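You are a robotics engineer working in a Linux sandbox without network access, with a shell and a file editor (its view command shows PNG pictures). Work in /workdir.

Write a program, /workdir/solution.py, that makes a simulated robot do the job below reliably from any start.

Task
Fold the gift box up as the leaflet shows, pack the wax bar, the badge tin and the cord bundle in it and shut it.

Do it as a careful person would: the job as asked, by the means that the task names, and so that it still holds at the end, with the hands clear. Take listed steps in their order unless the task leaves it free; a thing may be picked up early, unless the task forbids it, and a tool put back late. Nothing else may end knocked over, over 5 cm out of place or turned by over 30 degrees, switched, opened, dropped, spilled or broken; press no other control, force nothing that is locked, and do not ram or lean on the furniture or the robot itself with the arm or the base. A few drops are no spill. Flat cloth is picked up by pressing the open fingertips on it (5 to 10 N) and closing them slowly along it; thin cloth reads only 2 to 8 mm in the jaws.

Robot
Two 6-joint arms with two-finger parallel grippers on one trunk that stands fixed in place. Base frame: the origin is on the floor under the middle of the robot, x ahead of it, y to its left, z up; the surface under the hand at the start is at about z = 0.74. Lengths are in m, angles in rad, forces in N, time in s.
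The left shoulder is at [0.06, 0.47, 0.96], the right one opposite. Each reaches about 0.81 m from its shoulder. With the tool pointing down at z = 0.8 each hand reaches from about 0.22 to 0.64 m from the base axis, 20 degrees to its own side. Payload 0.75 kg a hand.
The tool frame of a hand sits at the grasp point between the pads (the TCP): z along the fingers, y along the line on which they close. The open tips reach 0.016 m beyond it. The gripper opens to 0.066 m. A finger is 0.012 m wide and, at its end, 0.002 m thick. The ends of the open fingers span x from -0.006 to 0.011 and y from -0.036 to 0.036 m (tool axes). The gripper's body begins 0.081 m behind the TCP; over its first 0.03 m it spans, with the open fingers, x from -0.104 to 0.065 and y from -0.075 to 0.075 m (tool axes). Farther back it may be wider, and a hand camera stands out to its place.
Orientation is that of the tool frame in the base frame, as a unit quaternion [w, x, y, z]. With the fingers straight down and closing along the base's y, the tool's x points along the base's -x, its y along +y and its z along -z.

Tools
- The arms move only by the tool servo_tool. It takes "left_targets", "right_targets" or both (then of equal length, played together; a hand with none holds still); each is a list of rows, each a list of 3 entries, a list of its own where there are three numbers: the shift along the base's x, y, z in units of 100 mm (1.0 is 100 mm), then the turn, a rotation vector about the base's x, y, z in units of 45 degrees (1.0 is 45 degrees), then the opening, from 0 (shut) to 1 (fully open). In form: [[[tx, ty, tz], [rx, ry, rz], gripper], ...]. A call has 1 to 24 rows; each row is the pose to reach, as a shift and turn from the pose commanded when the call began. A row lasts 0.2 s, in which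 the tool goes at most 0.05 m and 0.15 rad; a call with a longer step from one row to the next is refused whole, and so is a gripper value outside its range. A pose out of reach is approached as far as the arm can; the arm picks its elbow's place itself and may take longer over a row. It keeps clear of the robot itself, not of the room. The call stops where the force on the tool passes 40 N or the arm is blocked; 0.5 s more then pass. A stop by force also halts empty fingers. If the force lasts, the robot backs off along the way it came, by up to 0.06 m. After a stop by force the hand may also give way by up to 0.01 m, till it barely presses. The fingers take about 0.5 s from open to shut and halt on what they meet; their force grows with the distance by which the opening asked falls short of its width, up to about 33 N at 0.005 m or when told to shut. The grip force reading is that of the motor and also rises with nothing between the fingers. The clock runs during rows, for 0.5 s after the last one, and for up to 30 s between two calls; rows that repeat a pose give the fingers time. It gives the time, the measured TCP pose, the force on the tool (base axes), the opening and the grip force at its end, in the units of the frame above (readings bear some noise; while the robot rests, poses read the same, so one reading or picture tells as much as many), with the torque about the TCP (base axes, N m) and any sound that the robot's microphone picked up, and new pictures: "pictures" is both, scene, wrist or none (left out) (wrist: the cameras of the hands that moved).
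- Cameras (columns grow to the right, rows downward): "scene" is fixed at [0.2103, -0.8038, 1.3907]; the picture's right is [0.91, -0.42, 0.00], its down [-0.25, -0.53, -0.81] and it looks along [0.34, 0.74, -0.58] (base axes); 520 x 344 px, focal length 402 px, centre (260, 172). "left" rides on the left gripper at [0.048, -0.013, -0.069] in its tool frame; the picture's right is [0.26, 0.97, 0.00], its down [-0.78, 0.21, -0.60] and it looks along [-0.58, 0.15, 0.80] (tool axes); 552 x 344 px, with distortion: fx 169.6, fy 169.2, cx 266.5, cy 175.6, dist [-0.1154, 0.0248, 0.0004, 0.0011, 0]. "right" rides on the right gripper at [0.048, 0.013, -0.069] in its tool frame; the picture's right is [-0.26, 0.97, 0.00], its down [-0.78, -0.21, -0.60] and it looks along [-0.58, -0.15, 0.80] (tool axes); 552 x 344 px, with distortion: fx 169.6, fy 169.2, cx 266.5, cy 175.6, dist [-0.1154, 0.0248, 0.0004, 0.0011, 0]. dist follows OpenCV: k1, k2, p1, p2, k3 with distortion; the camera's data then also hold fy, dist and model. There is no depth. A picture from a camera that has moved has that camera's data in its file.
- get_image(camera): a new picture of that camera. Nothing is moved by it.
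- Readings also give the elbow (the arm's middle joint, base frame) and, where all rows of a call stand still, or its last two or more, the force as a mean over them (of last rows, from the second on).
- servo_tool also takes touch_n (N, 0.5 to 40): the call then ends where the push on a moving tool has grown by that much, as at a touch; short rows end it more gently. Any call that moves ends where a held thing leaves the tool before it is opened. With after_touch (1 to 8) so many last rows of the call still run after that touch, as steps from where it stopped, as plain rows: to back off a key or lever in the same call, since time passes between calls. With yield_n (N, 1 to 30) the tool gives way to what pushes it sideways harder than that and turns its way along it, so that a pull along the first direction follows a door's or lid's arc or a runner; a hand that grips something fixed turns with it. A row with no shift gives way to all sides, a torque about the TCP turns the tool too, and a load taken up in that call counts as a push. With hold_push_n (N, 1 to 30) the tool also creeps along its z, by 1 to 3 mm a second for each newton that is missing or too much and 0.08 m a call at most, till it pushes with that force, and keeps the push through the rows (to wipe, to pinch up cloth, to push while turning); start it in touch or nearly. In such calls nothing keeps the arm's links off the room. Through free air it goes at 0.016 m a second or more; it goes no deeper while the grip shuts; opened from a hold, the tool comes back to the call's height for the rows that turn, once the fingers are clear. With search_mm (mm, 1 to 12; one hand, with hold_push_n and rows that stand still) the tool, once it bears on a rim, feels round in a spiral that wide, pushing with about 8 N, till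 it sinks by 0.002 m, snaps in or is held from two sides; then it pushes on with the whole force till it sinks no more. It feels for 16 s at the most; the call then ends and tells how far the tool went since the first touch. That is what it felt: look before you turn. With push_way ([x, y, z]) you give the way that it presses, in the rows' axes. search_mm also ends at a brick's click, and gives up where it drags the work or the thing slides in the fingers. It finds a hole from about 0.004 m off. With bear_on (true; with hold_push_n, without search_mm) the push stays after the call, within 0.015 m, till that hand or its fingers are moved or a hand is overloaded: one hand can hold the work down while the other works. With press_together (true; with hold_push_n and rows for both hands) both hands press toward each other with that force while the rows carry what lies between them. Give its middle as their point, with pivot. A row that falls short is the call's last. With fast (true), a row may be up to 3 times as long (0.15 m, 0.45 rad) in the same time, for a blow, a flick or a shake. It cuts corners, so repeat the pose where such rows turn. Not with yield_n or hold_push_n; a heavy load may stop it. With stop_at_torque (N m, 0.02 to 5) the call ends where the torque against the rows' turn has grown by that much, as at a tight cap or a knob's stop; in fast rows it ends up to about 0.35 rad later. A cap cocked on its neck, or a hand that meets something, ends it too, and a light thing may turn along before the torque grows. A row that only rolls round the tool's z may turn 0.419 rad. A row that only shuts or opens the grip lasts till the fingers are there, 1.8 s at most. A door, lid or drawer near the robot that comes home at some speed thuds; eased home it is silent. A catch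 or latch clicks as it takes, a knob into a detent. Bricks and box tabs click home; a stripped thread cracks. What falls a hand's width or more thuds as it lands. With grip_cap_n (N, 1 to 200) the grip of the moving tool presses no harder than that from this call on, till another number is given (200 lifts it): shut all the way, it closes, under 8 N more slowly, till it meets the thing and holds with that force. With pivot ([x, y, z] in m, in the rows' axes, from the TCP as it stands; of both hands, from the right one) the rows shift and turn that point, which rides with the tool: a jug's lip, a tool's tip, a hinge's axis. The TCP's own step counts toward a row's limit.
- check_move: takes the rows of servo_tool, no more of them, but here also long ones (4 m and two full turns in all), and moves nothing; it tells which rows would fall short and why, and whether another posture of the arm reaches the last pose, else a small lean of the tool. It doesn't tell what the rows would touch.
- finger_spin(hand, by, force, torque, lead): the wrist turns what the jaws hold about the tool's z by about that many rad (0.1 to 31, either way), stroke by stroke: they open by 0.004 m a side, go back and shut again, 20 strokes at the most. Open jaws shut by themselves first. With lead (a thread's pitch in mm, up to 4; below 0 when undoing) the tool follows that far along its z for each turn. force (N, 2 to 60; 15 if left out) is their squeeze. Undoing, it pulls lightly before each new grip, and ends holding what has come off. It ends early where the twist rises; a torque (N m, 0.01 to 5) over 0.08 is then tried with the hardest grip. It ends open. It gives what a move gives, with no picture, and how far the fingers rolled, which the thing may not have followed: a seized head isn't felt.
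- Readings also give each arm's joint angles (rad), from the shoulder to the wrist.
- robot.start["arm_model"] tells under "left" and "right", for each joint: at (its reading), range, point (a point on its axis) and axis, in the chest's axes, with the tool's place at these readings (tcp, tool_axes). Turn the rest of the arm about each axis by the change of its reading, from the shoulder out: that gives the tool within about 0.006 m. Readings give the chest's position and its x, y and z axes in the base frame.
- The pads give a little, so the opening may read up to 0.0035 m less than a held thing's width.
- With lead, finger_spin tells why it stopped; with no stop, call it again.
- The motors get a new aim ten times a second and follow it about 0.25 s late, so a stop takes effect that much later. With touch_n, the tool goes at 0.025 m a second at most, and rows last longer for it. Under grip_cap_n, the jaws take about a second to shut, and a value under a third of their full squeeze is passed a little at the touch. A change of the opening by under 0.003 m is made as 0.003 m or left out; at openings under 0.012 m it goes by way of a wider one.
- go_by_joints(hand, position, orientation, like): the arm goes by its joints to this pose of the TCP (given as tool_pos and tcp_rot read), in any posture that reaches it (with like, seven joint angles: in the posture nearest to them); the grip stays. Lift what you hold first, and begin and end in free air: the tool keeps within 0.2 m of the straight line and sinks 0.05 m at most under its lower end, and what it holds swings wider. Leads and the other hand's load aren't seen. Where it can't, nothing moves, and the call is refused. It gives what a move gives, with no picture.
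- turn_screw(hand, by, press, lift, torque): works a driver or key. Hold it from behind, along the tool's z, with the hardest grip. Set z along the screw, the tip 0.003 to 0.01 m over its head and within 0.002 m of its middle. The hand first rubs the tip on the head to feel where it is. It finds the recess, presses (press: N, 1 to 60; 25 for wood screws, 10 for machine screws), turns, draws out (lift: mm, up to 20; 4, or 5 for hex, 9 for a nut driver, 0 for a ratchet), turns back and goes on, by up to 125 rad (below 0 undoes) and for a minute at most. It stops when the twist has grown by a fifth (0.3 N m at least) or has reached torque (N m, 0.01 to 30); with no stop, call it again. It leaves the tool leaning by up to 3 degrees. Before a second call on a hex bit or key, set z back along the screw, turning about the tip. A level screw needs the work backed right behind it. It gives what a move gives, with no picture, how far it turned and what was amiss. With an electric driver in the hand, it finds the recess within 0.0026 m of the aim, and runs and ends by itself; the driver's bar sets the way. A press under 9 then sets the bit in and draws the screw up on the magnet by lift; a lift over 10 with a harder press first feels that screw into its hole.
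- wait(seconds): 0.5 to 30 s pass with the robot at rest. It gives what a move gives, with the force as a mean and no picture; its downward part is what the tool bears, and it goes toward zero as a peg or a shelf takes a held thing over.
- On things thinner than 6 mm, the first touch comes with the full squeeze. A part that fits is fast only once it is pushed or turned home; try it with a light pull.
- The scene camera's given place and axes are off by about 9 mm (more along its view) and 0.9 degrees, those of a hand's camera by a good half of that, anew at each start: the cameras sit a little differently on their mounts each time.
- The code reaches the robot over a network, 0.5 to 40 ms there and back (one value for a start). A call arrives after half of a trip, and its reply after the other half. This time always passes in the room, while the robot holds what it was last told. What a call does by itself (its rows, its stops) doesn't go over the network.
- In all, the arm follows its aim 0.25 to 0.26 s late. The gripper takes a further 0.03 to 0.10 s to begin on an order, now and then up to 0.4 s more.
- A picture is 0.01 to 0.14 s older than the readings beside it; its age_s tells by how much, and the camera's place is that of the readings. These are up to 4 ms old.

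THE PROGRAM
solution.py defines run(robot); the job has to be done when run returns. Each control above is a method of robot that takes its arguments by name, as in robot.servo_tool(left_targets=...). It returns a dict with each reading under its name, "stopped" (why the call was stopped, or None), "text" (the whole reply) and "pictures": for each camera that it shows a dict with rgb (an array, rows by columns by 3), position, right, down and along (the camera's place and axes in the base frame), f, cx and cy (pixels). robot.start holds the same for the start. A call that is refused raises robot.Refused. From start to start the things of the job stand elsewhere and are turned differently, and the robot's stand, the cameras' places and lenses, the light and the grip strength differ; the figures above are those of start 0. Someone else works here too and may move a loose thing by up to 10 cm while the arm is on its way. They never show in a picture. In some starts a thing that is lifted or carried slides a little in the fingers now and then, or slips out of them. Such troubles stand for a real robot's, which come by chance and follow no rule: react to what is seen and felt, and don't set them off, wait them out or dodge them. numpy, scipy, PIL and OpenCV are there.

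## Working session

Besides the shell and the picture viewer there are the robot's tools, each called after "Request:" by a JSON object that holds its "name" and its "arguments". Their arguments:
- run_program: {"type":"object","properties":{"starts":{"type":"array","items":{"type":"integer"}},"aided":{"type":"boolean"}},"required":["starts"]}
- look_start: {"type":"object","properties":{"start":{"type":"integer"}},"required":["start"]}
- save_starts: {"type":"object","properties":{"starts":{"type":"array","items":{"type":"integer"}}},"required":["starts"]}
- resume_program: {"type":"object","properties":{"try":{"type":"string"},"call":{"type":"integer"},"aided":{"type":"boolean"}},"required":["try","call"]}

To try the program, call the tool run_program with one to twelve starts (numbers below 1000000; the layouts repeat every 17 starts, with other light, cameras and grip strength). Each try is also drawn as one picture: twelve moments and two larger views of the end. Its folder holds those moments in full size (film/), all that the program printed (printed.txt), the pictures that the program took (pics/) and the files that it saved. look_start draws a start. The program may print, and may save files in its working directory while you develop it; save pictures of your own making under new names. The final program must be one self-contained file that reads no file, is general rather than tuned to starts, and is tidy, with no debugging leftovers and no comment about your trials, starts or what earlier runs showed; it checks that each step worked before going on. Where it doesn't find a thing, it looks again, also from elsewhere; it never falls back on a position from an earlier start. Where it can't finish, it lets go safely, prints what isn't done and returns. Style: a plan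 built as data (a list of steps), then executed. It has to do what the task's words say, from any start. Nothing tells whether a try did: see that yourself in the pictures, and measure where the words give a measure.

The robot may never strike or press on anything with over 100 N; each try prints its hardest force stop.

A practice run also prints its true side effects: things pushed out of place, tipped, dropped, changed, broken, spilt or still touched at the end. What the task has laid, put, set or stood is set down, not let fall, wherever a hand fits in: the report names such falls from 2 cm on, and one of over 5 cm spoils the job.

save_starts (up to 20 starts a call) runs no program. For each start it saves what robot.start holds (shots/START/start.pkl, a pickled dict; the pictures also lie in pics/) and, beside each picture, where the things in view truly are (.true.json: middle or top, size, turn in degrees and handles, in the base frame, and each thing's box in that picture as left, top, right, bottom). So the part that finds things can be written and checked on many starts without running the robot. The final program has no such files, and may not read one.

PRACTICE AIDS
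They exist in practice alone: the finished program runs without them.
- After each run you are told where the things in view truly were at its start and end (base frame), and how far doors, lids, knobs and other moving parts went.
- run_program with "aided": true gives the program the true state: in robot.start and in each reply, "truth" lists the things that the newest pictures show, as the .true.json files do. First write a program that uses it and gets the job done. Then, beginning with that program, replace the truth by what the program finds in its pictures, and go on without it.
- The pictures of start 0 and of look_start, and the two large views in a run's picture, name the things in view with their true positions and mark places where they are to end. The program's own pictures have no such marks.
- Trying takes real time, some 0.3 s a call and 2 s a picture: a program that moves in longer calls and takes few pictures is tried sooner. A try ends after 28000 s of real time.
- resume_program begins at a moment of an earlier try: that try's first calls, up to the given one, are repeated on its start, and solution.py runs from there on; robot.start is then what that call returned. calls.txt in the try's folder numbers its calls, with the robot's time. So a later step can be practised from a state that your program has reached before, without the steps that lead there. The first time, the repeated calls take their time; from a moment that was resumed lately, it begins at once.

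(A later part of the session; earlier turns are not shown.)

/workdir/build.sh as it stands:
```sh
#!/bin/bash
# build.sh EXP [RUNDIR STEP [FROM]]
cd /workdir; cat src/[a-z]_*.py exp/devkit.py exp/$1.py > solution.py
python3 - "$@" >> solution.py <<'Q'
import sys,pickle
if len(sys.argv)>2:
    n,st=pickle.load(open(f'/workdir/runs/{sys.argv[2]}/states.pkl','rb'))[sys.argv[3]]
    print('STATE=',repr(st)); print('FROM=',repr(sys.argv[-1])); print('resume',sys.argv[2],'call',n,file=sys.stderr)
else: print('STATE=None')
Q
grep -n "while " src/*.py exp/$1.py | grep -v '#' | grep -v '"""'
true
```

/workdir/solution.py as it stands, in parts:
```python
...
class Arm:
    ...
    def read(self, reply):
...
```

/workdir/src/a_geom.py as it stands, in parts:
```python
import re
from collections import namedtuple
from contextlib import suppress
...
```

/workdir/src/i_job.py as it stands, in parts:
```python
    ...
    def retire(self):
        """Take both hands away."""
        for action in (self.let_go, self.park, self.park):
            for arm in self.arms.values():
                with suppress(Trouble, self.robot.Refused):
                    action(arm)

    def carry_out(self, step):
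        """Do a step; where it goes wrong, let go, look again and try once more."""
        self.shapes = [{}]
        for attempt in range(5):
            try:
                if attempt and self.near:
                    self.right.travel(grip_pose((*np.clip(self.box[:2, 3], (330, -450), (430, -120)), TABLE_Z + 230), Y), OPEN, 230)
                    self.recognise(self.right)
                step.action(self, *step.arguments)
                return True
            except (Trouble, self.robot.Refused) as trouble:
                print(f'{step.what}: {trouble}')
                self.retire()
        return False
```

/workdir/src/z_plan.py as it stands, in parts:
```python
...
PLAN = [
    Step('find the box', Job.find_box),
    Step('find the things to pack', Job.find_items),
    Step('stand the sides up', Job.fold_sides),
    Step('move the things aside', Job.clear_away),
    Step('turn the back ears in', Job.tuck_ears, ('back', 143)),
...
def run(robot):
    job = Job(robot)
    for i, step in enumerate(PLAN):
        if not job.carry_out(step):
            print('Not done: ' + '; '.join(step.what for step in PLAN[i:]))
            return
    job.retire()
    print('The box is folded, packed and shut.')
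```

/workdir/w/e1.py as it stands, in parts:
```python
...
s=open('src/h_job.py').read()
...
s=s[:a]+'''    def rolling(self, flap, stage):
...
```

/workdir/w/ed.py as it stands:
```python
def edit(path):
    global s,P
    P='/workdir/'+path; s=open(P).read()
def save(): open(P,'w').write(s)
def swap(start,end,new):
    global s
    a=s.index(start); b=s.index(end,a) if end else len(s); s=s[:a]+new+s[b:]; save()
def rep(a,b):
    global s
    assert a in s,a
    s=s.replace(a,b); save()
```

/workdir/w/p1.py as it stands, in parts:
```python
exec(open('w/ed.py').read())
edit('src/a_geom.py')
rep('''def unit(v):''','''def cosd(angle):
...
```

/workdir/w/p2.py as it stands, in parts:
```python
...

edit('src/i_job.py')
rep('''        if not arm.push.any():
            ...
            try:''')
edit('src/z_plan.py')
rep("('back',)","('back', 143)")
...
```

```bash
cd /workdir && mkdir -p old/src_060 && cp src/*.py old/src_060/ && python3 - <<'Q'
exec(open('w/ed.py').read())
edit('src/a_geom.py')
if not s.startswith('"""'):
    rep("import re\n",'''"""Fold the gift box up as its leaflet shows, pack the wax bar, the badge tin and the cord bundle, and shut it.

A model of the card blank is fitted to the pictures, which gives the box's place, the angles of its creases and the
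errors of the arms' readings. The job is the list PLAN at the end; each step checks its result by sight, feel or sound.
"""
import re
''')
edit('src/i_job.py')
rep("""            except (Trouble, self.robot.Refused) as trouble:
                print(f'{step.what}: {trouble}')""","""            except (Trouble, self.robot.Refused, np.linalg.LinAlgError) as trouble:
                print(f'Trouble in "{step.what}": {trouble}')""")
edit('src/z_plan.py')
rep("""            return
    job.retire()""","""            return
        print(f'Done: {step.what}')
    job.retire()""")
Q
./build.sh all; timeout 200 python3 w/dry.py 0 > w/dry.txt; grep -E 'END|FAIL|close|Error' w/dry.txt
cat src/[a-z]_*.py > solution.py; python3 -c "import ast;ast.parse(open('solution.py').read())"; python3 -m pyflakes solution.py 2>&1 | head; grep -nE 'truth|open\(|pickle|imwrite|while ' solution.py | grep -v '"""' ; wc solution.py; awk '{ if (length>m) m=length } END {print m}' solution.py
```

```text
END call 619 real 13s 
close: {('other', 595): 2}
python3.13: No module named pyflakes
 1931 11422 94424 solution.py
143
```

Request:
{"name": "run_program", "arguments": {"starts": [1700,1702,1707,1708,1709,1710,1711,1703,1713,1715]}}

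```text
start 1700: the program ran to its end; ended at 1780 s after 809 calls; force stops 0; side effects: none; picture: runs/060_start1700/film.png
truly, at the start (base frame, m): gift box middle [0.423, -0.214, 0.741], turned 26.0 degrees; wax bar middle [0.605, 0.078, 0.749], turned -110.0 degrees; gift box inside top [0.422, -0.213, 0.743], turned 26.0 degrees; badge tin middle [0.432, 0.215, 0.749], turned -55.0 degrees; cord bundle middle [0.718, 0.209, 0.749], turned 79.0 degrees; gift box left back ear middle [0.284, -0.162, 0.741], turned to 0.0 degrees (shut 90.0, open 0.0); gift box back wall middle [0.376, -0.118, 0.741], turned to -0.0 degrees (shut 90.0, open 0.0); gift box left lid wing middle [0.248, -0.062, 0.741], turned to 0.0 degrees (shut 90.0, open 0.0); gift box left side middle [0.33, -0.258, 0.741], turned to -0.0 degrees (shut 90.0, open 0.0); gift box lid middle [0.332, -0.026, 0.741], turned to 0.0 degrees (shut 90.0, open 0.0); gift box right back ear middle [0.468, -0.074, 0.741], turned to 0.0 degrees (shut 90.0, open 0.0); gift box right lid wing middle [0.414, 0.017, 0.741], turned to 0.0 degrees (shut 90.0, open 0.0); gift box lid flap middle [0.29, 0.062, 0.741], turned to 0.0 degrees (shut 90.0, open 0.0); gift box right side middle [0.515, -0.17, 0.741], turned to -0.0 degrees (shut 90.0, open 0.0); gift box left front ear middle [0.377, -0.355, 0.741], turned to -0.0 degrees (shut 90.0, open 0.0); gift box front wall middle [0.469, -0.311, 0.741], turned to -0.0 degrees (shut 90.0, open 0.0)
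truly, at the end (base frame, m): gift box inside top [0.343, -0.023, 0.743], turned 179.0 degrees; gift box back wall middle [0.342, -0.104, 0.767], turned to 87.6 degrees (shut 90.0, open 0.0); gift box wall top middle [0.344, 0.057, 0.793], turned to 80.2 degrees (shut 90.0, open 0.0); gift box front wall middle [0.344, 0.06, 0.767], turned to 89.5 degrees (shut 90.0, open 0.0); gift box inner wall middle [0.344, 0.053, 0.768], turned to 98.9 degrees (shut 90.0, open 0.0); gift box lid flap middle [0.344, 0.048, 0.769], turned to 86.4 degrees (shut 90.0, open 0.0); gift box lid middle [0.343, -0.029, 0.791], turned to 93.4 degrees (shut 90.0, open 0.0); gift box right lid wing middle [0.271, -0.025, 0.772], turned to 90.9 degrees (shut 90.0, open 0.0); gift box right side middle [0.266, -0.021, 0.767], turned to 89.5 degrees (shut 90.0, open 0.0); gift box left side middle [0.42, -0.023, 0.767], turned to 89.5 degrees (shut 90.0, open 0.0)
truly, parts that move: gift box left back ear turns from 90 (shut) to 0 (open) degrees: 0 at the start, -31.3 to 143 on the way, 89.9 at the end; gift box back wall turns from 90 (shut) to 0 (open) degrees: -0 at the start, -4.2 to 90.5 on the way, 87.6 at the end; gift box left lid wing turns from 90 (shut) to 0 (open) degrees: 0 at the start, 0 to 155.7 on the way, 90.3 at the end; gift box left side turns from 90 (shut) to 0 (open) degrees: -0 at the start, -0 to 149.2 on the way, 89.5 at the end; gift box lid turns from 90 (shut) to 0 (open) degrees: 0 at the start, -1.2 to 93.4 on the way, 93.4 at the end; gift box right back ear turns from 90 (shut) to 0 (open) degrees: 0 at the start, -46.8 to 143.2 on the way, 89.9 at the end; gift box right lid wing turns from 90 (shut) to 0 (open) degrees: 0 at the start, 0 to 153.5 on the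 way, 90.9 at the end; gift box lid flap turns from 90 (shut) to 0 (open) degrees: 0 at the start, 0 to 120 on the way, 86.4 at the end
Done: find the box
Done: find the things to pack
Done: stand the sides up
Done: move the things aside
Done: turn the back ears in
Done: lift the edge of the inner wall
Done: turn the front ears in
Done: stand the front wall up
Done: roll the inner wall over till its tabs click
Done: stand the wings of the lid up
Done: stand the flap of the lid up
Done: bring the box to the things
Done: pack the wax bar
Done: pack the badge tin
Done: pack the cord bundle
Done: shut the lid
The box is folded, packed and shut.

start 1702: the program ran to its end; ended at 1811 s after 809 calls; force stops 0; side effects: none; picture: runs/060_start1702/film.png
truly, at the start (base frame, m): gift box middle [0.399, -0.073, 0.741], turned 178.0 degrees; wax bar middle [0.434, 0.276, 0.749], turned -179.0 degrees; gift box inside top [0.399, -0.075, 0.743], turned 178.0 degrees; badge tin middle [0.579, 0.126, 0.749], turned 38.0 degrees; cord bundle middle [0.547, 0.277, 0.749], turned -89.0 degrees; gift box inner wall middle [0.403, 0.092, 0.741], turned to 0.0 degrees (shut 90.0, open 0.0); gift box right side middle [0.297, -0.07, 0.741], turned to -0.0 degrees (shut 90.0, open 0.0); gift box right back ear middle [0.294, -0.177, 0.741], turned to 0.0 degrees (shut 90.0, open 0.0); gift box wall top middle [0.403, 0.063, 0.741], turned to -0.0 degrees (shut 90.0, open 0.0); gift box back wall middle [0.396, -0.18, 0.741], turned to -0.0 degrees (shut 90.0, open 0.0); gift box front wall middle [0.402, 0.034, 0.741], turned to -0.0 degrees (shut 90.0, open 0.0); gift box right front ear middle [0.3, 0.037, 0.741], turned to -0.0 degrees (shut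 90.0, open 0.0); gift box left front ear middle [0.504, 0.032, 0.741], turned to -0.0 degrees (shut 90.0, open 0.0); gift box left side middle [0.501, -0.076, 0.741], turned to -0.0 degrees (shut 90.0, open 0.0); gift box right lid wing middle [0.301, -0.283, 0.741], turned to 0.0 degrees (shut 90.0, open 0.0); gift box left back ear middle [0.498, -0.182, 0.741], turned to 0.0 degrees (shut 90.0, open 0.0)
truly, at the end (base frame, m): gift box inside top [0.336, -0.007, 0.743], turned 177.0 degrees; gift box back wall middle [0.332, -0.087, 0.767], turned to 87.7 degrees (shut 90.0, open 0.0); gift box wall top middle [0.341, 0.074, 0.793], turned to 80.2 degrees (shut 90.0, open 0.0); gift box front wall middle [0.341, 0.077, 0.767], turned to 89.5 degrees (shut 90.0, open 0.0); gift box inner wall middle [0.34, 0.07, 0.768], turned to 98.9 degrees (shut 90.0, open 0.0); gift box lid flap middle [0.34, 0.065, 0.766], turned to 85.5 degrees (shut 90.0, open 0.0); gift box lid middle [0.336, -0.012, 0.79], turned to 94.3 degrees (shut 90.0, open 0.0); gift box right lid wing middle [0.266, -0.006, 0.77], turned to 95.0 degrees (shut 90.0, open 0.0); gift box left side middle [0.413, -0.009, 0.767], turned to 89.6 degrees (shut 90.0, open 0.0); gift box right side middle [0.26, -0.001, 0.767], turned to 89.6 degrees (shut 90.0, open 0.0)
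truly, parts that move: gift box inner wall turns from 90 (shut) to 0 (open) degrees: 0 at the start, 0 to 110.4 on the way, 98.9 at the end; gift box right side turns from 90 (shut) to 0 (open) degrees: -0 at the start, -0 to 150 on the way, 89.6 at the end; gift box right back ear turns from 90 (shut) to 0 (open) degrees: 0 at the start, -34.6 to 143.5 on the way, 89.6 at the end; gift box wall top turns from 90 (shut) to 0 (open) degrees: -0 at the start, -0.2 to 97.5 on the way, 80.2 at the end; gift box back wall turns from 90 (shut) to 0 (open) degrees: -0 at the start, -2.9 to 90.5 on the way, 87.7 at the end; gift box front wall turns from 90 (shut) to 0 (open) degrees: -0 at the start, -1 to 90.6 on the way, 89.5 at the end; gift box right front ear turns from 90 (shut) to 0 (open) degrees: -0 at the start, -34.1 to 154.8 on the way, 89.6 at the end; gift box left front ear turns from 90 (shut) to 0 (open) degrees: -0 at the start, -61.6 to 154.2 on the way, 89.6 at the end
Done: find the box
Done: find the things to pack
Done: stand the sides up
Done: move the things aside
Done: turn the back ears in
Done: lift the edge of the inner wall
Done: turn the front ears in
Done: stand the front wall up
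Done: roll the inner wall over till its tabs click
Done: stand the wings of the lid up
Done: stand the flap of the lid up
Done: bring the box to the things
Done: pack the wax bar
Done: pack the badge tin
Done: pack the cord bundle
Done: shut the lid
The box is folded, packed and shut.

start 1707: the program ran to its end; ended at 1855 s after 812 calls; force stops 0; side effects: none; picture: runs/060_start1707/film.png
truly, at the start (base frame, m): gift box middle [0.39, -0.269, 0.741], turned 163.0 degrees; wax bar middle [0.559, 0.059, 0.749], turned -61.0 degrees; gift box inside top [0.39, -0.27, 0.743], turned 163.0 degrees; badge tin middle [0.614, -0.123, 0.749], turned 26.0 degrees; cord bundle middle [0.511, -0.057, 0.749], turned -6.0 degrees; gift box right side middle [0.292, -0.24, 0.741], turned to -0.0 degrees (shut 90.0, open 0.0); gift box back wall middle [0.36, -0.371, 0.741], turned to -0.0 degrees (shut 90.0, open 0.0); gift box front wall middle [0.421, -0.166, 0.741], turned to -0.0 degrees (shut 90.0, open 0.0); gift box left side middle [0.488, -0.298, 0.741], turned to -0.0 degrees (shut 90.0, open 0.0); gift box right back ear middle [0.262, -0.342, 0.741], turned to 0.0 degrees (shut 90.0, open 0.0); gift box wall top middle [0.429, -0.138, 0.741], turned to -0.0 degrees (shut 90.0, open 0.0); gift box right front ear middle [0.323, -0.137, 0.741], turned to -0.0 degrees (shut 90.0, open 0.0); gift box left back ear middle [0.457, -0.4, 0.741], turned to 0.0 degrees (shut 90.0, open 0.0); gift box left front ear middle [0.518, -0.195, 0.741], turned to -0.0 degrees (shut 90.0, open 0.0); gift box inner wall middle [0.437, -0.111, 0.741], turned to 0.0 degrees (shut 90.0, open 0.0); gift box lid middle [0.331, -0.469, 0.741], turned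 to 0.0 degrees (shut 90.0, open 0.0)
truly, at the end (base frame, m): gift box inside top [0.335, -0.004, 0.743], turned 178.0 degrees; gift box wall top middle [0.338, 0.076, 0.793], turned to 79.7 degrees (shut 90.0, open 0.0); gift box back wall middle [0.333, -0.085, 0.767], turned to 87.6 degrees (shut 90.0, open 0.0); gift box front wall middle [0.338, 0.079, 0.767], turned to 89.5 degrees (shut 90.0, open 0.0); gift box inner wall middle [0.337, 0.072, 0.769], turned to 99.3 degrees (shut 90.0, open 0.0); gift box lid flap middle [0.337, 0.068, 0.767], turned to 85.8 degrees (shut 90.0, open 0.0); gift box lid middle [0.335, -0.01, 0.79], turned to 94.0 degrees (shut 90.0, open 0.0); gift box right lid wing middle [0.262, -0.005, 0.771], turned to 88.0 degrees (shut 90.0, open 0.0); gift box left side middle [0.412, -0.005, 0.767], turned to 89.6 degrees (shut 90.0, open 0.0); gift box right side middle [0.259, 0.0, 0.767], turned to 89.6 degrees (shut 90.0, open 0.0)
truly, parts that move: gift box right side turns from 90 (shut) to 0 (open) degrees: -0 at the start, -0 to 150 on the way, 89.6 at the end; gift box back wall turns from 90 (shut) to 0 (open) degrees: -0 at the start, -2.9 to 90.5 on the way, 87.6 at the end; gift box front wall turns from 90 (shut) to 0 (open) degrees: -0 at the start, -2.1 to 90.6 on the way, 89.5 at the end; gift box left side turns from 90 (shut) to 0 (open) degrees: -0 at the start, -0 to 156 on the way, 89.6 at the end; gift box right back ear turns from 90 (shut) to 0 (open) degrees: 0 at the start, -34.3 to 143.3 on the way, 89.7 at the end; gift box wall top turns from 90 (shut) to 0 (open) degrees: -0 at the start, -0.2 to 98.1 on the way, 79.7 at the end; gift box right front ear turns from 90 (shut) to 0 (open) degrees: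 -0 at the start, -33.8 to 155 on the way, 89.6 at the end; gift box left back ear turns from 90 (shut) to 0 (open) degrees: 0 at the start, -55.7 to 142.8 on the way, 89.7 at the end
Done: find the box
Done: find the things to pack
Done: stand the sides up
Done: move the things aside
Done: turn the back ears in
Done: lift the edge of the inner wall
Done: turn the front ears in
Done: stand the front wall up
Done: roll the inner wall over till its tabs click
Done: stand the wings of the lid up
Done: stand the flap of the lid up
Done: bring the box to the things
Done: pack the wax bar
Done: pack the badge tin
Done: pack the cord bundle
Done: shut the lid
The box is folded, packed and shut.

start 1708: the program ran to its end; ended at 1911 s after 870 calls; force stops 1, the hardest at 43 N; side effects: none; picture: runs/060_start1708/film.png
truly, at the start (base frame, m): gift box middle [0.432, -0.255, 0.741], turned -142.0 degrees; wax bar middle [0.44, -0.023, 0.749], turned -118.0 degrees; gift box inside top [0.433, -0.257, 0.743], turned -142.0 degrees; badge tin middle [0.435, 0.163, 0.749], turned 41.0 degrees; cord bundle middle [0.596, -0.075, 0.749], turned 162.0 degrees; gift box back wall middle [0.499, -0.339, 0.741], turned to -0.0 degrees (shut 90.0, open 0.0); gift box right back ear middle [0.419, -0.402, 0.741], turned to 0.0 degrees (shut 90.0, open 0.0); gift box left back ear middle [0.578, -0.275, 0.741], turned to 0.0 degrees (shut 90.0, open 0.0); gift box right side middle [0.352, -0.319, 0.741], turned to -0.0 degrees (shut 90.0, open 0.0); gift box left side middle [0.512, -0.192, 0.741], turned to -0.0 degrees (shut 90.0, open 0.0); gift box lid middle [0.562, -0.419, 0.741], turned to 0.0 degrees (shut 90.0, open 0.0); gift box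 right lid wing middle [0.493, -0.479, 0.741], turned to 0.0 degrees (shut 90.0, open 0.0); gift box left lid wing middle [0.636, -0.365, 0.741], turned to 0.0 degrees (shut 90.0, open 0.0); gift box inner wall middle [0.33, -0.126, 0.741], turned to 0.0 degrees (shut 90.0, open 0.0); gift box front wall middle [0.365, -0.171, 0.741], turned to -0.0 degrees (shut 90.0, open 0.0); gift box left front ear middle [0.445, -0.108, 0.741], turned to -0.0 degrees (shut 90.0, open 0.0)
truly, at the end (base frame, m): gift box middle [0.334, -0.008, 0.741], turned -179.0 degrees; gift box inside top [0.334, -0.01, 0.743], turned -179.0 degrees; gift box back wall middle [0.336, -0.091, 0.767], turned to 87.6 degrees (shut 90.0, open 0.0); gift box wall top middle [0.332, 0.071, 0.793], turned to 80.1 degrees (shut 90.0, open 0.0); gift box front wall middle [0.332, 0.074, 0.767], turned to 89.5 degrees (shut 90.0, open 0.0); gift box inner wall middle [0.332, 0.067, 0.768], turned to 99.0 degrees (shut 90.0, open 0.0); gift box lid flap middle [0.333, 0.062, 0.768], turned to 86.0 degrees (shut 90.0, open 0.0); gift box lid middle [0.334, -0.015, 0.791], turned to 93.8 degrees (shut 90.0, open 0.0); gift box right lid wing middle [0.264, -0.014, 0.771], turned to 96.0 degrees (shut 90.0, open 0.0); gift box right side middle [0.258, -0.01, 0.767], turned to 89.7 degrees (shut 90.0, open 0.0); gift box left side middle [0.411, -0.006, 0.767], turned to 89.6 degrees (shut 90.0, open 0.0)
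truly, parts that move: gift box back wall turns from 90 (shut) to 0 (open) degrees: -0 at the start, -1.3 to 90.5 on the way, 87.6 at the end; gift box right back ear turns from 90 (shut) to 0 (open) degrees: 0 at the start, -53.9 to 143.2 on the way, 89.8 at the end; gift box left back ear turns from 90 (shut) to 0 (open) degrees: 0 at the start, -32.3 to 143.4 on the way, 89.8 at the end; gift box right side turns from 90 (shut) to 0 (open) degrees: -0 at the start, -0 to 155.2 on the way, 89.7 at the end; gift box left side turns from 90 (shut) to 0 (open) degrees: -0 at the start, -0 to 149.3 on the way, 89.6 at the end; gift box lid turns from 90 (shut) to 0 (open) degrees: 0 at the start, -0.8 to 93.8 on the way, 93.8 at the end; gift box right lid wing turns from 90 (shut) to 0 (open) degrees: 0 at the start, 0 to 161.2 on the way, 96 at the end; gift box left lid wing turns from 90 (shut) to 0 (open) degrees: 0 at the start, 0 to 163.4 on the way, 90.5 at the end
Done: find the box
Done: find the things to pack
Done: stand the sides up
Done: move the things aside
Done: turn the back ears in
Done: lift the edge of the inner wall
Done: turn the front ears in
Done: stand the front wall up
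Done: roll the inner wall over till its tabs click
Trouble in "stand the wings of the lid up": the right arm halted: stopped in row 10 (right hand): the force on the tool passed its limit at 43 N (the readings are from after the stop); the commanded pose is now the measured one
Done: stand the wings of the lid up
Done: stand the flap of the lid up
Done: bring the box to the things
Done: pack the wax bar
Done: pack the badge tin
Done: pack the cord bundle
Done: shut the lid
The box is folded, packed and shut.

start 1709: the program ran to its end; ended at 1851 s after 824 calls; force stops 0; side effects: none; picture: runs/060_start1709/film.png
truly, at the start (base frame, m): gift box middle [0.499, -0.245, 0.741], turned -159.0 degrees; wax bar middle [0.531, 0.146, 0.749], turned 34.0 degrees; gift box inside top [0.5, -0.247, 0.743], turned -159.0 degrees; badge tin middle [0.584, -0.017, 0.749], turned 39.0 degrees; cord bundle middle [0.458, 0.038, 0.749], turned 9.0 degrees; gift box right front ear middle [0.365, -0.181, 0.741], turned to -0.0 degrees (shut 90.0, open 0.0); gift box right side middle [0.404, -0.282, 0.741], turned to -0.0 degrees (shut 90.0, open 0.0); gift box front wall middle [0.461, -0.145, 0.741], turned to -0.0 degrees (shut 90.0, open 0.0); gift box wall top middle [0.45, -0.118, 0.741], turned to -0.0 degrees (shut 90.0, open 0.0); gift box inner wall middle [0.44, -0.091, 0.741], turned to 0.0 degrees (shut 90.0, open 0.0); gift box right back ear middle [0.442, -0.381, 0.741], turned to 0.0 degrees (shut 90.0, open 0.0); gift box back wall middle [0.537, -0.345, 0.741], turned to -0.0 degrees (shut 90.0, open 0.0); gift box left front ear middle [0.556, -0.108, 0.741], turned to -0.0 degrees (shut 90.0, open 0.0); gift box left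 side middle [0.594, -0.209, 0.741], turned to -0.0 degrees (shut 90.0, open 0.0); gift box right lid wing middle [0.489, -0.476, 0.741], turned to 0.0 degrees (shut 90.0, open 0.0); gift box left back ear middle [0.632, -0.308, 0.741], turned to 0.0 degrees (shut 90.0, open 0.0)
truly, at the end (base frame, m): gift box inside top [0.349, -0.02, 0.743], turned 179.0 degrees; gift box back wall middle [0.347, -0.101, 0.767], turned to 87.5 degrees (shut 90.0, open 0.0); gift box wall top middle [0.35, 0.06, 0.793], turned to 80.5 degrees (shut 90.0, open 0.0); gift box front wall middle [0.35, 0.064, 0.767], turned to 89.5 degrees (shut 90.0, open 0.0); gift box inner wall middle [0.35, 0.056, 0.768], turned to 98.6 degrees (shut 90.0, open 0.0); gift box lid flap middle [0.35, 0.052, 0.77], turned to 86.7 degrees (shut 90.0, open 0.0); gift box lid middle [0.349, -0.025, 0.792], turned to 93.0 degrees (shut 90.0, open 0.0); gift box right lid wing middle [0.276, -0.021, 0.772], turned to 87.9 degrees (shut 90.0, open 0.0); gift box right side middle [0.272, -0.017, 0.767], turned to 89.6 degrees (shut 90.0, open 0.0); gift box left side middle [0.425, -0.02, 0.767], turned to 89.6 degrees (shut 90.0, open 0.0)
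truly, parts that move: gift box right front ear turns from 90 (shut) to 0 (open) degrees: -0 at the start, -27.9 to 154.6 on the way, 89.6 at the end; gift box right side turns from 90 (shut) to 0 (open) degrees: -0 at the start, -0 to 148.4 on the way, 89.6 at the end; gift box front wall turns from 90 (shut) to 0 (open) degrees: -0 at the start, -1.9 to 90.6 on the way, 89.5 at the end; gift box wall top turns from 90 (shut) to 0 (open) degrees: -0 at the start, -0.2 to 97.9 on the way, 80.5 at the end; gift box inner wall turns from 90 (shut) to 0 (open) degrees: 0 at the start, 0 to 111 on the way, 98.6 at the end; gift box right back ear turns from 90 (shut) to 0 (open) degrees: 0 at the start, -28.3 to 142.6 on the way, 90 at the end; gift box back wall turns from 90 (shut) to 0 (open) degrees: -0 at the start, -1.2 to 90.5 on the way, 87.5 at the end; gift box left front ear turns from 90 (shut) to 0 (open) degrees: -0 at the start, -71.8 to 155.1 on the way, 89.6 at the end
Done: find the box
Done: find the things to pack
Done: stand the sides up
Done: move the things aside
Done: turn the back ears in
Done: lift the edge of the inner wall
Done: turn the front ears in
Done: stand the front wall up
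Done: roll the inner wall over till its tabs click
Done: stand the wings of the lid up
Done: stand the flap of the lid up
Done: bring the box to the things
Done: pack the wax bar
Done: pack the badge tin
Done: pack the cord bundle
Done: shut the lid
The box is folded, packed and shut.

start 1710: the program ran to its end; ended at 1758 s after 777 calls; force stops 0; side effects: none; picture: runs/060_start1710/film.png
truly, at the start (base frame, m): gift box middle [0.435, -0.276, 0.741], turned -168.0 degrees; wax bar middle [0.387, 0.012, 0.749], turned -160.0 degrees; gift box inside top [0.436, -0.278, 0.743], turned -168.0 degrees; badge tin middle [0.344, 0.137, 0.749], turned -25.0 degrees; cord bundle middle [0.433, 0.237, 0.749], turned -40.0 degrees; gift box right front ear middle [0.313, -0.192, 0.741], turned to -0.0 degrees (shut 90.0, open 0.0); gift box front wall middle [0.413, -0.171, 0.741], turned to -0.0 degrees (shut 90.0, open 0.0); gift box right side middle [0.336, -0.298, 0.741], turned to -0.0 degrees (shut 90.0, open 0.0); gift box wall top middle [0.407, -0.143, 0.741], turned to -0.0 degrees (shut 90.0, open 0.0); gift box inner wall middle [0.401, -0.115, 0.741], turned to 0.0 degrees (shut 90.0, open 0.0); gift box left front ear middle [0.513, -0.15, 0.741], turned to -0.0 degrees (shut 90.0, open 0.0); gift box left side middle [0.535, -0.255, 0.741], turned to -0.0 degrees (shut 90.0, open 0.0); gift box right back ear middle [0.358, -0.402, 0.741], turned to 0.0 degrees (shut 90.0, open 0.0); gift box back wall middle [0.458, -0.381, 0.741], turned to -0.0 degrees (shut 90.0, open 0.0); gift box left back ear middle [0.557, -0.36, 0.741], turned to 0.0 degrees (shut 90.0, open 0.0); gift box right lid wing middle [0.39,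 -0.503, 0.741], turned to 0.0 degrees (shut 90.0, open 0.0)
truly, at the end (base frame, m): gift box inside top [0.341, -0.022, 0.743], turned 179.0 degrees; gift box back wall middle [0.34, -0.103, 0.767], turned to 87.5 degrees (shut 90.0, open 0.0); gift box wall top middle [0.342, 0.058, 0.793], turned to 80.0 degrees (shut 90.0, open 0.0); gift box front wall middle [0.342, 0.061, 0.767], turned to 89.5 degrees (shut 90.0, open 0.0); gift box inner wall middle [0.342, 0.054, 0.768], turned to 99.1 degrees (shut 90.0, open 0.0); gift box lid flap middle [0.342, 0.05, 0.77], turned to 86.8 degrees (shut 90.0, open 0.0); gift box lid middle [0.341, -0.028, 0.792], turned to 92.9 degrees (shut 90.0, open 0.0); gift box right lid wing middle [0.269, -0.024, 0.772], turned to 90.8 degrees (shut 90.0, open 0.0); gift box right side middle [0.264, -0.02, 0.767], turned to 89.6 degrees (shut 90.0, open 0.0); gift box left side middle [0.418, -0.022, 0.767], turned to 89.5 degrees (shut 90.0, open 0.0)
truly, parts that move: gift box right front ear turns from 90 (shut) to 0 (open) degrees: -0 at the start, -27.8 to 155.1 on the way, 89.6 at the end; gift box front wall turns from 90 (shut) to 0 (open) degrees: -0 at the start, -2.4 to 90.6 on the way, 89.5 at the end; gift box right side turns from 90 (shut) to 0 (open) degrees: -0 at the start, -0 to 148.4 on the way, 89.6 at the end; gift box wall top turns from 90 (shut) to 0 (open) degrees: -0 at the start, -0.2 to 97.5 on the way, 80 at the end; gift box inner wall turns from 90 (shut) to 0 (open) degrees: 0 at the start, 0 to 110.9 on the way, 99.1 at the end; gift box left front ear turns from 90 (shut) to 0 (open) degrees: -0 at the start, -43.8 to 154.4 on the way, 89.6 at the end; gift box left side turns from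 90 (shut) to 0 (open) degrees: -0 at the start, -0 to 152.6 on the way, 89.5 at the end; gift box right back ear turns from 90 (shut) to 0 (open) degrees: 0 at the start, -28.2 to 143.4 on the way, 89.6 at the end
Done: find the box
Done: find the things to pack
Done: stand the sides up
Done: move the things aside
Done: turn the back ears in
Done: lift the edge of the inner wall
Done: turn the front ears in
Done: stand the front wall up
Done: roll the inner wall over till its tabs click
Done: stand the wings of the lid up
Done: stand the flap of the lid up
Done: bring the box to the things
Done: pack the wax bar
Done: pack the badge tin
Done: pack the cord bundle
Done: shut the lid
The box is folded, packed and shut.

start 1711: the program ran to its end; ended at 1736 s after 764 calls; force stops 0; side effects: none; picture: runs/060_start1711/film.png
truly, at the start (base frame, m): gift box middle [0.427, -0.321, 0.741], turned -170.0 degrees; wax bar middle [0.546, 0.004, 0.749], turned -171.0 degrees; gift box inside top [0.428, -0.323, 0.743], turned -170.0 degrees; badge tin middle [0.409, -0.071, 0.749], turned -115.0 degrees; cord bundle middle [0.619, 0.093, 0.749], turned 116.0 degrees; gift box right side middle [0.326, -0.338, 0.741], turned to -0.0 degrees (shut 90.0, open 0.0); gift box right front ear middle [0.309, -0.232, 0.741], turned to -0.0 degrees (shut 90.0, open 0.0); gift box right back ear middle [0.344, -0.444, 0.741], turned to 0.0 degrees (shut 90.0, open 0.0); gift box front wall middle [0.409, -0.216, 0.741], turned to -0.0 degrees (shut 90.0, open 0.0); gift box wall top middle [0.405, -0.187, 0.741], turned to -0.0 degrees (shut 90.0, open 0.0); gift box back wall middle [0.445, -0.427, 0.741], turned to -0.0 degrees (shut 90.0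, open 0.0); gift box inner wall middle [0.4, -0.159, 0.741], turned to 0.0 degrees (shut 90.0, open 0.0); gift box left side middle [0.528, -0.304, 0.741], turned to -0.0 degrees (shut 90.0, open 0.0); gift box right lid wing middle [0.372, -0.546, 0.741], turned to 0.0 degrees (shut 90.0, open 0.0); gift box left front ear middle [0.51, -0.198, 0.741], turned to -0.0 degrees (shut 90.0, open 0.0); gift box left back ear middle [0.546, -0.41, 0.741], turned to 0.0 degrees (shut 90.0, open 0.0)
truly, at the end (base frame, m): gift box inside top [0.349, -0.026, 0.743], turned 180.0 degrees; gift box back wall middle [0.349, -0.107, 0.767], turned to 87.6 degrees (shut 90.0, open 0.0); gift box wall top middle [0.349, 0.054, 0.793], turned to 80.2 degrees (shut 90.0, open 0.0); gift box front wall middle [0.349, 0.058, 0.767], turned to 89.5 degrees (shut 90.0, open 0.0); gift box inner wall middle [0.349, 0.05, 0.768], turned to 98.9 degrees (shut 90.0, open 0.0); gift box lid flap middle [0.349, 0.046, 0.77], turned to 86.7 degrees (shut 90.0, open 0.0); gift box lid middle [0.349, -0.031, 0.792], turned to 93.1 degrees (shut 90.0, open 0.0); gift box right lid wing middle [0.278, -0.028, 0.772], turned to 93.7 degrees (shut 90.0, open 0.0); gift box right side middle [0.272, -0.024, 0.767], turned to 89.5 degrees (shut 90.0, open 0.0); gift box left side middle [0.426, -0.024, 0.767], turned to 89.5 degrees (shut 90.0, open 0.0)
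truly, parts that move: gift box right side turns from 90 (shut) to 0 (open) degrees: -0 at the start, -0 to 148.3 on the way, 89.5 at the end; gift box right front ear turns from 90 (shut) to 0 (open) degrees: -0 at the start, -27.8 to 155.6 on the way, 89.6 at the end; gift box right back ear turns from 90 (shut) to 0 (open) degrees: 0 at the start, -28 to 143.2 on the way, 89.7 at the end; gift box front wall turns from 90 (shut) to 0 (open) degrees: -0 at the start, -1.5 to 91 on the way, 89.5 at the end; gift box wall top turns from 90 (shut) to 0 (open) degrees: -0 at the start, -0.2 to 97.9 on the way, 80.2 at the end; gift box back wall turns from 90 (shut) to 0 (open) degrees: -0 at the start, -3.2 to 90.5 on the way, 87.6 at the end; gift box inner wall turns from 90 (shut) to 0 (open) degrees: 0 at the start, 0 to 109.8 on the way, 98.9 at the end; gift box left side turns from 90 (shut) to 0 (open) degrees: -0 at the start, -0 to 149.4 on the way, 89.5 at the end
Done: find the box
Done: find the things to pack
Done: stand the sides up
Done: move the things aside
Done: turn the back ears in
Done: lift the edge of the inner wall
Done: turn the front ears in
Done: stand the front wall up
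Done: roll the inner wall over till its tabs click
Done: stand the wings of the lid up
Done: stand the flap of the lid up
Done: bring the box to the things
Done: pack the wax bar
Done: pack the badge tin
Done: pack the cord bundle
Done: shut the lid
The box is folded, packed and shut.

start 1703: the program ran to its end; ended at 2001 s after 946 calls; force stops 2, the hardest at 41 N; side effects: none; picture: runs/060_start1703/film.png
truly, at the start (base frame, m): gift box middle [0.429, -0.108, 0.741], turned -167.0 degrees; wax bar middle [0.587, 0.271, 0.749], turned 76.0 degrees; gift box inside top [0.43, -0.109, 0.743], turned -167.0 degrees; badge tin middle [0.638, 0.165, 0.749], turned 11.0 degrees; cord bundle middle [0.559, 0.081, 0.749], turned -19.0 degrees; gift box right side middle [0.33, -0.13, 0.741], turned to -0.0 degrees (shut 90.0, open 0.0); gift box back wall middle [0.453, -0.212, 0.741], turned to -0.0 degrees (shut 90.0, open 0.0); gift box front wall middle [0.406, -0.003, 0.741], turned to -0.0 degrees (shut 90.0, open 0.0); gift box right back ear middle [0.353, -0.234, 0.741], turned to 0.0 degrees (shut 90.0, open 0.0); gift box left side middle [0.529, -0.085, 0.741], turned to -0.0 degrees (shut 90.0, open 0.0); gift box right front ear middle [0.306, -0.025, 0.741], turned to -0.0 degrees (shut 90.0, open 0.0); gift box wall top middle [0.399, 0.025, 0.741], turned to -0.0 degrees (shut 90.0, open 0.0); gift box left back ear middle [0.552, -0.19, 0.741], turned to 0.0 degrees (shut 90.0, open 0.0); gift box inner wall middle [0.393, 0.053, 0.741], turned to 0.0 degrees (shut 90.0, open 0.0); gift box left front ear middle [0.505, 0.019, 0.741], turned to -0.0 degrees (shut 90.0, open 0.0); gift box lid middle [0.475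, -0.312, 0.741], turned to 0.0 degrees (shut 90.0, open 0.0)
truly, at the end (base frame, m): gift box inside top [0.351, -0.02, 0.743], turned 179.0 degrees; gift box back wall middle [0.35, -0.101, 0.767], turned to 87.6 degrees (shut 90.0, open 0.0); gift box wall top middle [0.352, 0.06, 0.793], turned to 79.6 degrees (shut 90.0, open 0.0); gift box front wall middle [0.352, 0.063, 0.767], turned to 89.5 degrees (shut 90.0, open 0.0); gift box inner wall middle [0.352, 0.056, 0.769], turned to 99.4 degrees (shut 90.0, open 0.0); gift box lid flap middle [0.352, 0.052, 0.768], turned to 86.2 degrees (shut 90.0, open 0.0); gift box lid middle [0.351, -0.026, 0.791], turned to 93.6 degrees (shut 90.0, open 0.0); gift box right lid wing middle [0.279, -0.022, 0.771], turned to 89.6 degrees (shut 90.0, open 0.0); gift box right side middle [0.274, -0.018, 0.767], turned to 89.6 degrees (shut 90.0, open 0.0); gift box left side middle [0.428, -0.019, 0.767], turned to 89.6 degrees (shut 90.0, open 0.0)
truly, parts that move: gift box right side turns from 90 (shut) to 0 (open) degrees: -0 at the start, -0 to 147.8 on the way, 89.6 at the end; gift box back wall turns from 90 (shut) to 0 (open) degrees: -0 at the start, -3.4 to 90.5 on the way, 87.6 at the end; gift box front wall turns from 90 (shut) to 0 (open) degrees: -0 at the start, -1.5 to 91 on the way, 89.5 at the end; gift box right back ear turns from 90 (shut) to 0 (open) degrees: 0 at the start, -27.6 to 143.5 on the way, 89.6 at the end; gift box left side turns from 90 (shut) to 0 (open) degrees: -0 at the start, -0 to 148.3 on the way, 89.6 at the end; gift box right front ear turns from 90 (shut) to 0 (open) degrees: -0 at the start, -27.2 to 155.4 on the way, 89.6 at the end; gift box wall top turns from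 90 (shut) to 0 (open) degrees: -0 at the start, -0.2 to 97.7 on the way, 79.6 at the end; gift box left back ear turns from 90 (shut) to 0 (open) degrees: 0 at the start, -27.9 to 142.7 on the way, 89.6 at the end
Done: find the box
Done: find the things to pack
Trouble in "stand the sides up": the right arm halted: stopped in row 9 (right hand): the force on the tool passed its limit at 41 N (the readings are from after the stop); the commanded pose is now the measured one
Done: stand the sides up
Done: move the things aside
Done: turn the back ears in
Done: lift the edge of the inner wall
Done: turn the front ears in
Done: stand the front wall up
Done: roll the inner wall over till its tabs click
Trouble in "stand the wings of the lid up": the right arm halted: stopped in row 8 (right hand): the force on the tool passed its limit at 41 N (the readings are from after the stop); the commanded pose is now the measured one
Done: stand the wings of the lid up
Done: stand the flap of the lid up
Done: bring the box to the things
Done: pack the wax bar
Done: pack the badge tin
Done: pack the cord bundle
Done: shut the lid
The box is folded, packed and shut.

start 1713: the program ran to its end; ended at 1874 s after 880 calls; force stops 1, the hardest at 40 N; side effects: none; picture: runs/060_start1713/film.png
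truly, at the start (base frame, m): gift box middle [0.445, -0.093, 0.741], turned 144.0 degrees; wax bar middle [0.514, 0.246, 0.749], turned 92.0 degrees; gift box inside top [0.444, -0.095, 0.743], turned 144.0 degrees; badge tin middle [0.352, 0.265, 0.749], turned 135.0 degrees; cord bundle middle [0.679, 0.251, 0.749], turned -61.0 degrees; gift box right back ear middle [0.3, -0.121, 0.741], turned to 0.0 degrees (shut 90.0, open 0.0); gift box right side middle [0.362, -0.034, 0.741], turned to -0.0 degrees (shut 90.0, open 0.0); gift box right front ear middle [0.425, 0.054, 0.741], turned to -0.0 degrees (shut 90.0, open 0.0); gift box right lid wing middle [0.247, -0.213, 0.741], turned to 0.0 degrees (shut 90.0, open 0.0); gift box inner wall middle [0.541, 0.041, 0.741], turned to 0.0 degrees (shut 90.0, open 0.0); gift box back wall middle [0.383, -0.18, 0.741], turned to -0.0 degrees (shut 90.0, open 0.0); gift box wall top middle [0.524, 0.018, 0.741], turned to -0.0 degrees (shut 90.0, open 0.0); gift box lid middle [0.323, -0.263, 0.741], turned to 0.0 degrees (shut 90.0, open 0.0); gift box front wall middle [0.508, -0.006, 0.741], turned to -0.0 degrees (shut 90.0, open 0.0); gift box left back ear middle [0.466, -0.239, 0.741], turned to 0.0 degrees (shut 90.0, open 0.0); gift box left side middle [0.528, -0.153, 0.741], turned to -0.0 degrees (shut 90.0, open 0.0)
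truly, at the end (base frame, m): gift box middle [0.333, -0.006, 0.741], turned -179.0 degrees; gift box inside top [0.333, -0.007, 0.743], turned -179.0 degrees; gift box back wall middle [0.334, -0.088, 0.767], turned to 87.6 degrees (shut 90.0, open 0.0); gift box wall top middle [0.331, 0.073, 0.793], turned to 80.1 degrees (shut 90.0, open 0.0); gift box front wall middle [0.331, 0.076, 0.767], turned to 89.5 degrees (shut 90.0, open 0.0); gift box inner wall middle [0.331, 0.069, 0.768], turned to 99.0 degrees (shut 90.0, open 0.0); gift box lid flap middle [0.331, 0.065, 0.769], turned to 86.6 degrees (shut 90.0, open 0.0); gift box lid middle [0.333, -0.013, 0.791], turned to 93.2 degrees (shut 90.0, open 0.0); gift box right lid wing middle [0.263, -0.011, 0.772], turned to 95.8 degrees (shut 90.0, open 0.0); gift box left lid wing middle [0.405, -0.008, 0.772], turned to 90.0 degrees (shut 90.0, open 0.0); gift box right side middle [0.256, -0.007, 0.767], turned to 89.5 degrees (shut 90.0, open 0.0); gift box left side middle [0.409, -0.004, 0.767], turned to 89.6 degrees (shut 90.0, open 0.0)
truly, parts that move: gift box right back ear turns from 90 (shut) to 0 (open) degrees: 0 at the start, -31 to 143.6 on the way, 90 at the end; gift box right side turns from 90 (shut) to 0 (open) degrees: -0 at the start, -0 to 149.2 on the way, 89.5 at the end; gift box right front ear turns from 90 (shut) to 0 (open) degrees: -0 at the start, -30.5 to 155.2 on the way, 89.6 at the end; gift box right lid wing turns from 90 (shut) to 0 (open) degrees: 0 at the start, 0 to 161 on the way, 95.8 at the end; gift box inner wall turns from 90 (shut) to 0 (open) degrees: 0 at the start, 0 to 109.1 on the way, 99 at the end; gift box back wall turns from 90 (shut) to 0 (open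) degrees: -0 at the start, -2.4 to 90.5 on the way, 87.6 at the end; gift box wall top turns from 90 (shut) to 0 (open) degrees: -0 at the start, -0.2 to 97.9 on the way, 80.1 at the end; gift box lid turns from 90 (shut) to 0 (open) degrees: 0 at the start, -0.4 to 93.2 on the way, 93.2 at the end
Done: find the box
Done: find the things to pack
Trouble in "stand the sides up": the right arm halted: stopped in row 1 (right hand): the force on the tool passed its limit at 40 N (the readings are from after the stop); the commanded pose is now the measured one
Done: stand the sides up
Done: move the things aside
Done: turn the back ears in
Done: lift the edge of the inner wall
Done: turn the front ears in
Done: stand the front wall up
Done: roll the inner wall over till its tabs click
Done: stand the wings of the lid up
Done: stand the flap of the lid up
Done: bring the box to the things
Done: pack the wax bar
Done: pack the badge tin
Done: pack the cord bundle
Done: shut the lid
The box is folded, packed and shut.

start 1715: the program ran to its end; ended at 1768 s after 775 calls; force stops 0; side effects: none; picture: runs/060_start1715/film.png
truly, at the start (base frame, m): gift box middle [0.495, -0.318, 0.741], turned 154.0 degrees; wax bar middle [0.409, -0.106, 0.749], turned -104.0 degrees; gift box inside top [0.494, -0.32, 0.743], turned 154.0 degrees; badge tin middle [0.557, 0.117, 0.749], turned 6.0 degrees; cord bundle middle [0.549, -0.011, 0.749], turned -70.0 degrees; gift box right back ear middle [0.357, -0.37, 0.741], turned to 0.0 degrees (shut 90.0, open 0.0); gift box back wall middle [0.448, -0.415, 0.741], turned to -0.0 degrees (shut 90.0, open 0.0); gift box right lid wing middle [0.32, -0.47, 0.741], turned to 0.0 degrees (shut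 90.0, open 0.0); gift box lid middle [0.404, -0.507, 0.741], turned to 0.0 degrees (shut 90.0, open 0.0); gift box right side middle [0.403, -0.274, 0.741], turned to -0.0 degrees (shut 90.0, open 0.0); gift box left back ear middle [0.54, -0.459, 0.741], turned to 0.0 degrees (shut 90.0, open 0.0); gift box left lid wing middle [0.485, -0.55, 0.741], turned to 0.0 degrees (shut 90.0, open 0.0); gift box right front ear middle [0.45, -0.177, 0.741], turned to -0.0 degrees (shut 90.0, open 0.0); gift box left side middle [0.587, -0.363, 0.741], turned to -0.0 degrees (shut 90.0, open 0.0); gift box lid flap middle [0.362, -0.594, 0.741], turned to 0.0 degrees (shut 90.0, open 0.0); gift box front wall middle [0.542, -0.222, 0.741], turned to -0.0 degrees (shut 90.0, open 0.0)
truly, at the end (base frame, m): gift box inside top [0.343, -0.022, 0.743], turned 179.0 degrees; gift box back wall middle [0.342, -0.103, 0.767], turned to 87.6 degrees (shut 90.0, open 0.0); gift box wall top middle [0.344, 0.058, 0.793], turned to 79.3 degrees (shut 90.0, open 0.0); gift box front wall middle [0.344, 0.061, 0.767], turned to 89.5 degrees (shut 90.0, open 0.0); gift box inner wall middle [0.344, 0.054, 0.769], turned to 99.7 degrees (shut 90.0, open 0.0); gift box lid flap middle [0.344, 0.05, 0.769], turned to 86.4 degrees (shut 90.0, open 0.0); gift box lid middle [0.343, -0.028, 0.791], turned to 93.4 degrees (shut 90.0, open 0.0); gift box right lid wing middle [0.271, -0.024, 0.771], turned to 89.9 degrees (shut 90.0, open 0.0); gift box right side middle [0.266, -0.02, 0.767], turned to 89.6 degrees (shut 90.0, open 0.0); gift box left side middle [0.42, -0.021, 0.767], turned to 89.6 degrees (shut 90.0, open 0.0)
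truly, parts that move: gift box right back ear turns from 90 (shut) to 0 (open) degrees: 0 at the start, -46.3 to 142.7 on the way, 89.8 at the end; gift box back wall turns from 90 (shut) to 0 (open) degrees: -0 at the start, -1.5 to 90.5 on the way, 87.6 at the end; gift box right lid wing turns from 90 (shut) to 0 (open) degrees: 0 at the start, 0 to 152.5 on the way, 89.9 at the end; gift box lid turns from 90 (shut) to 0 (open) degrees: 0 at the start, -0.1 to 93.4 on the way, 93.4 at the end; gift box right side turns from 90 (shut) to 0 (open) degrees: -0 at the start, -0 to 153 on the way, 89.6 at the end; gift box left back ear turns from 90 (shut) to 0 (open) degrees: 0 at the start, -53.1 to 143.1 on the way, 89.8 at the end; gift box left lid wing turns from 90 (shut) to 0 (open) degrees: 0 at the start, 0 to 164.4 on the way, 90.6 at the end; gift box right front ear turns from 90 (shut) to 0 (open) degrees: -0 at the start, -45.8 to 155 on the way, 89.6 at the end
Done: find the box
Done: find the things to pack
Done: stand the sides up
Done: move the things aside
Done: turn the back ears in
Done: lift the edge of the inner wall
Done: turn the front ears in
Done: stand the front wall up
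Done: roll the inner wall over till its tabs click
Done: stand the wings of the lid up
Done: stand the flap of the lid up
Done: bring the box to the things
Done: pack the wax bar
Done: pack the badge tin
Done: pack the cord bundle
Done: shut the lid
The box is folded, packed and shut.
```

```bash
cd /workdir && cp solution.py old/solution_060.py && cmp solution.py runs/060_start1700/solution.py && echo same; ls runs/060_start1700/film | tr '\n' ' '; echo; ls runs/060_start1700/pics | grep png | tail -24 | tr '\n' ' '; echo; tail -2 runs/060_start1700/calls.txt | cut -c1-160
```

```text
same
00_0s.png 01_61s.png 02_203s.png 03_373s.png 04_633s.png 05_834s.png 06_1124s.png 07_1462s.png 08_1523s.png 09_1563s.png 10_1649s.png 11_1780s.png 
770_left.png 772_left.png 777_left.png 777_scene.png 784_left.png 784_scene.png 786_left.png 788_left.png 793_left.png 793_scene.png 800_left.png 800_scene.png 804_right.png 809_right.png 809_scene.png 813_left.png 818_right.png 825_right.png 825_scene.png 839_left.png 839_scene.png 842_right.png 858_left.png 858_scene.png 
808 1776.5 s servo_tool
809 1779.6 s servo_tool
```

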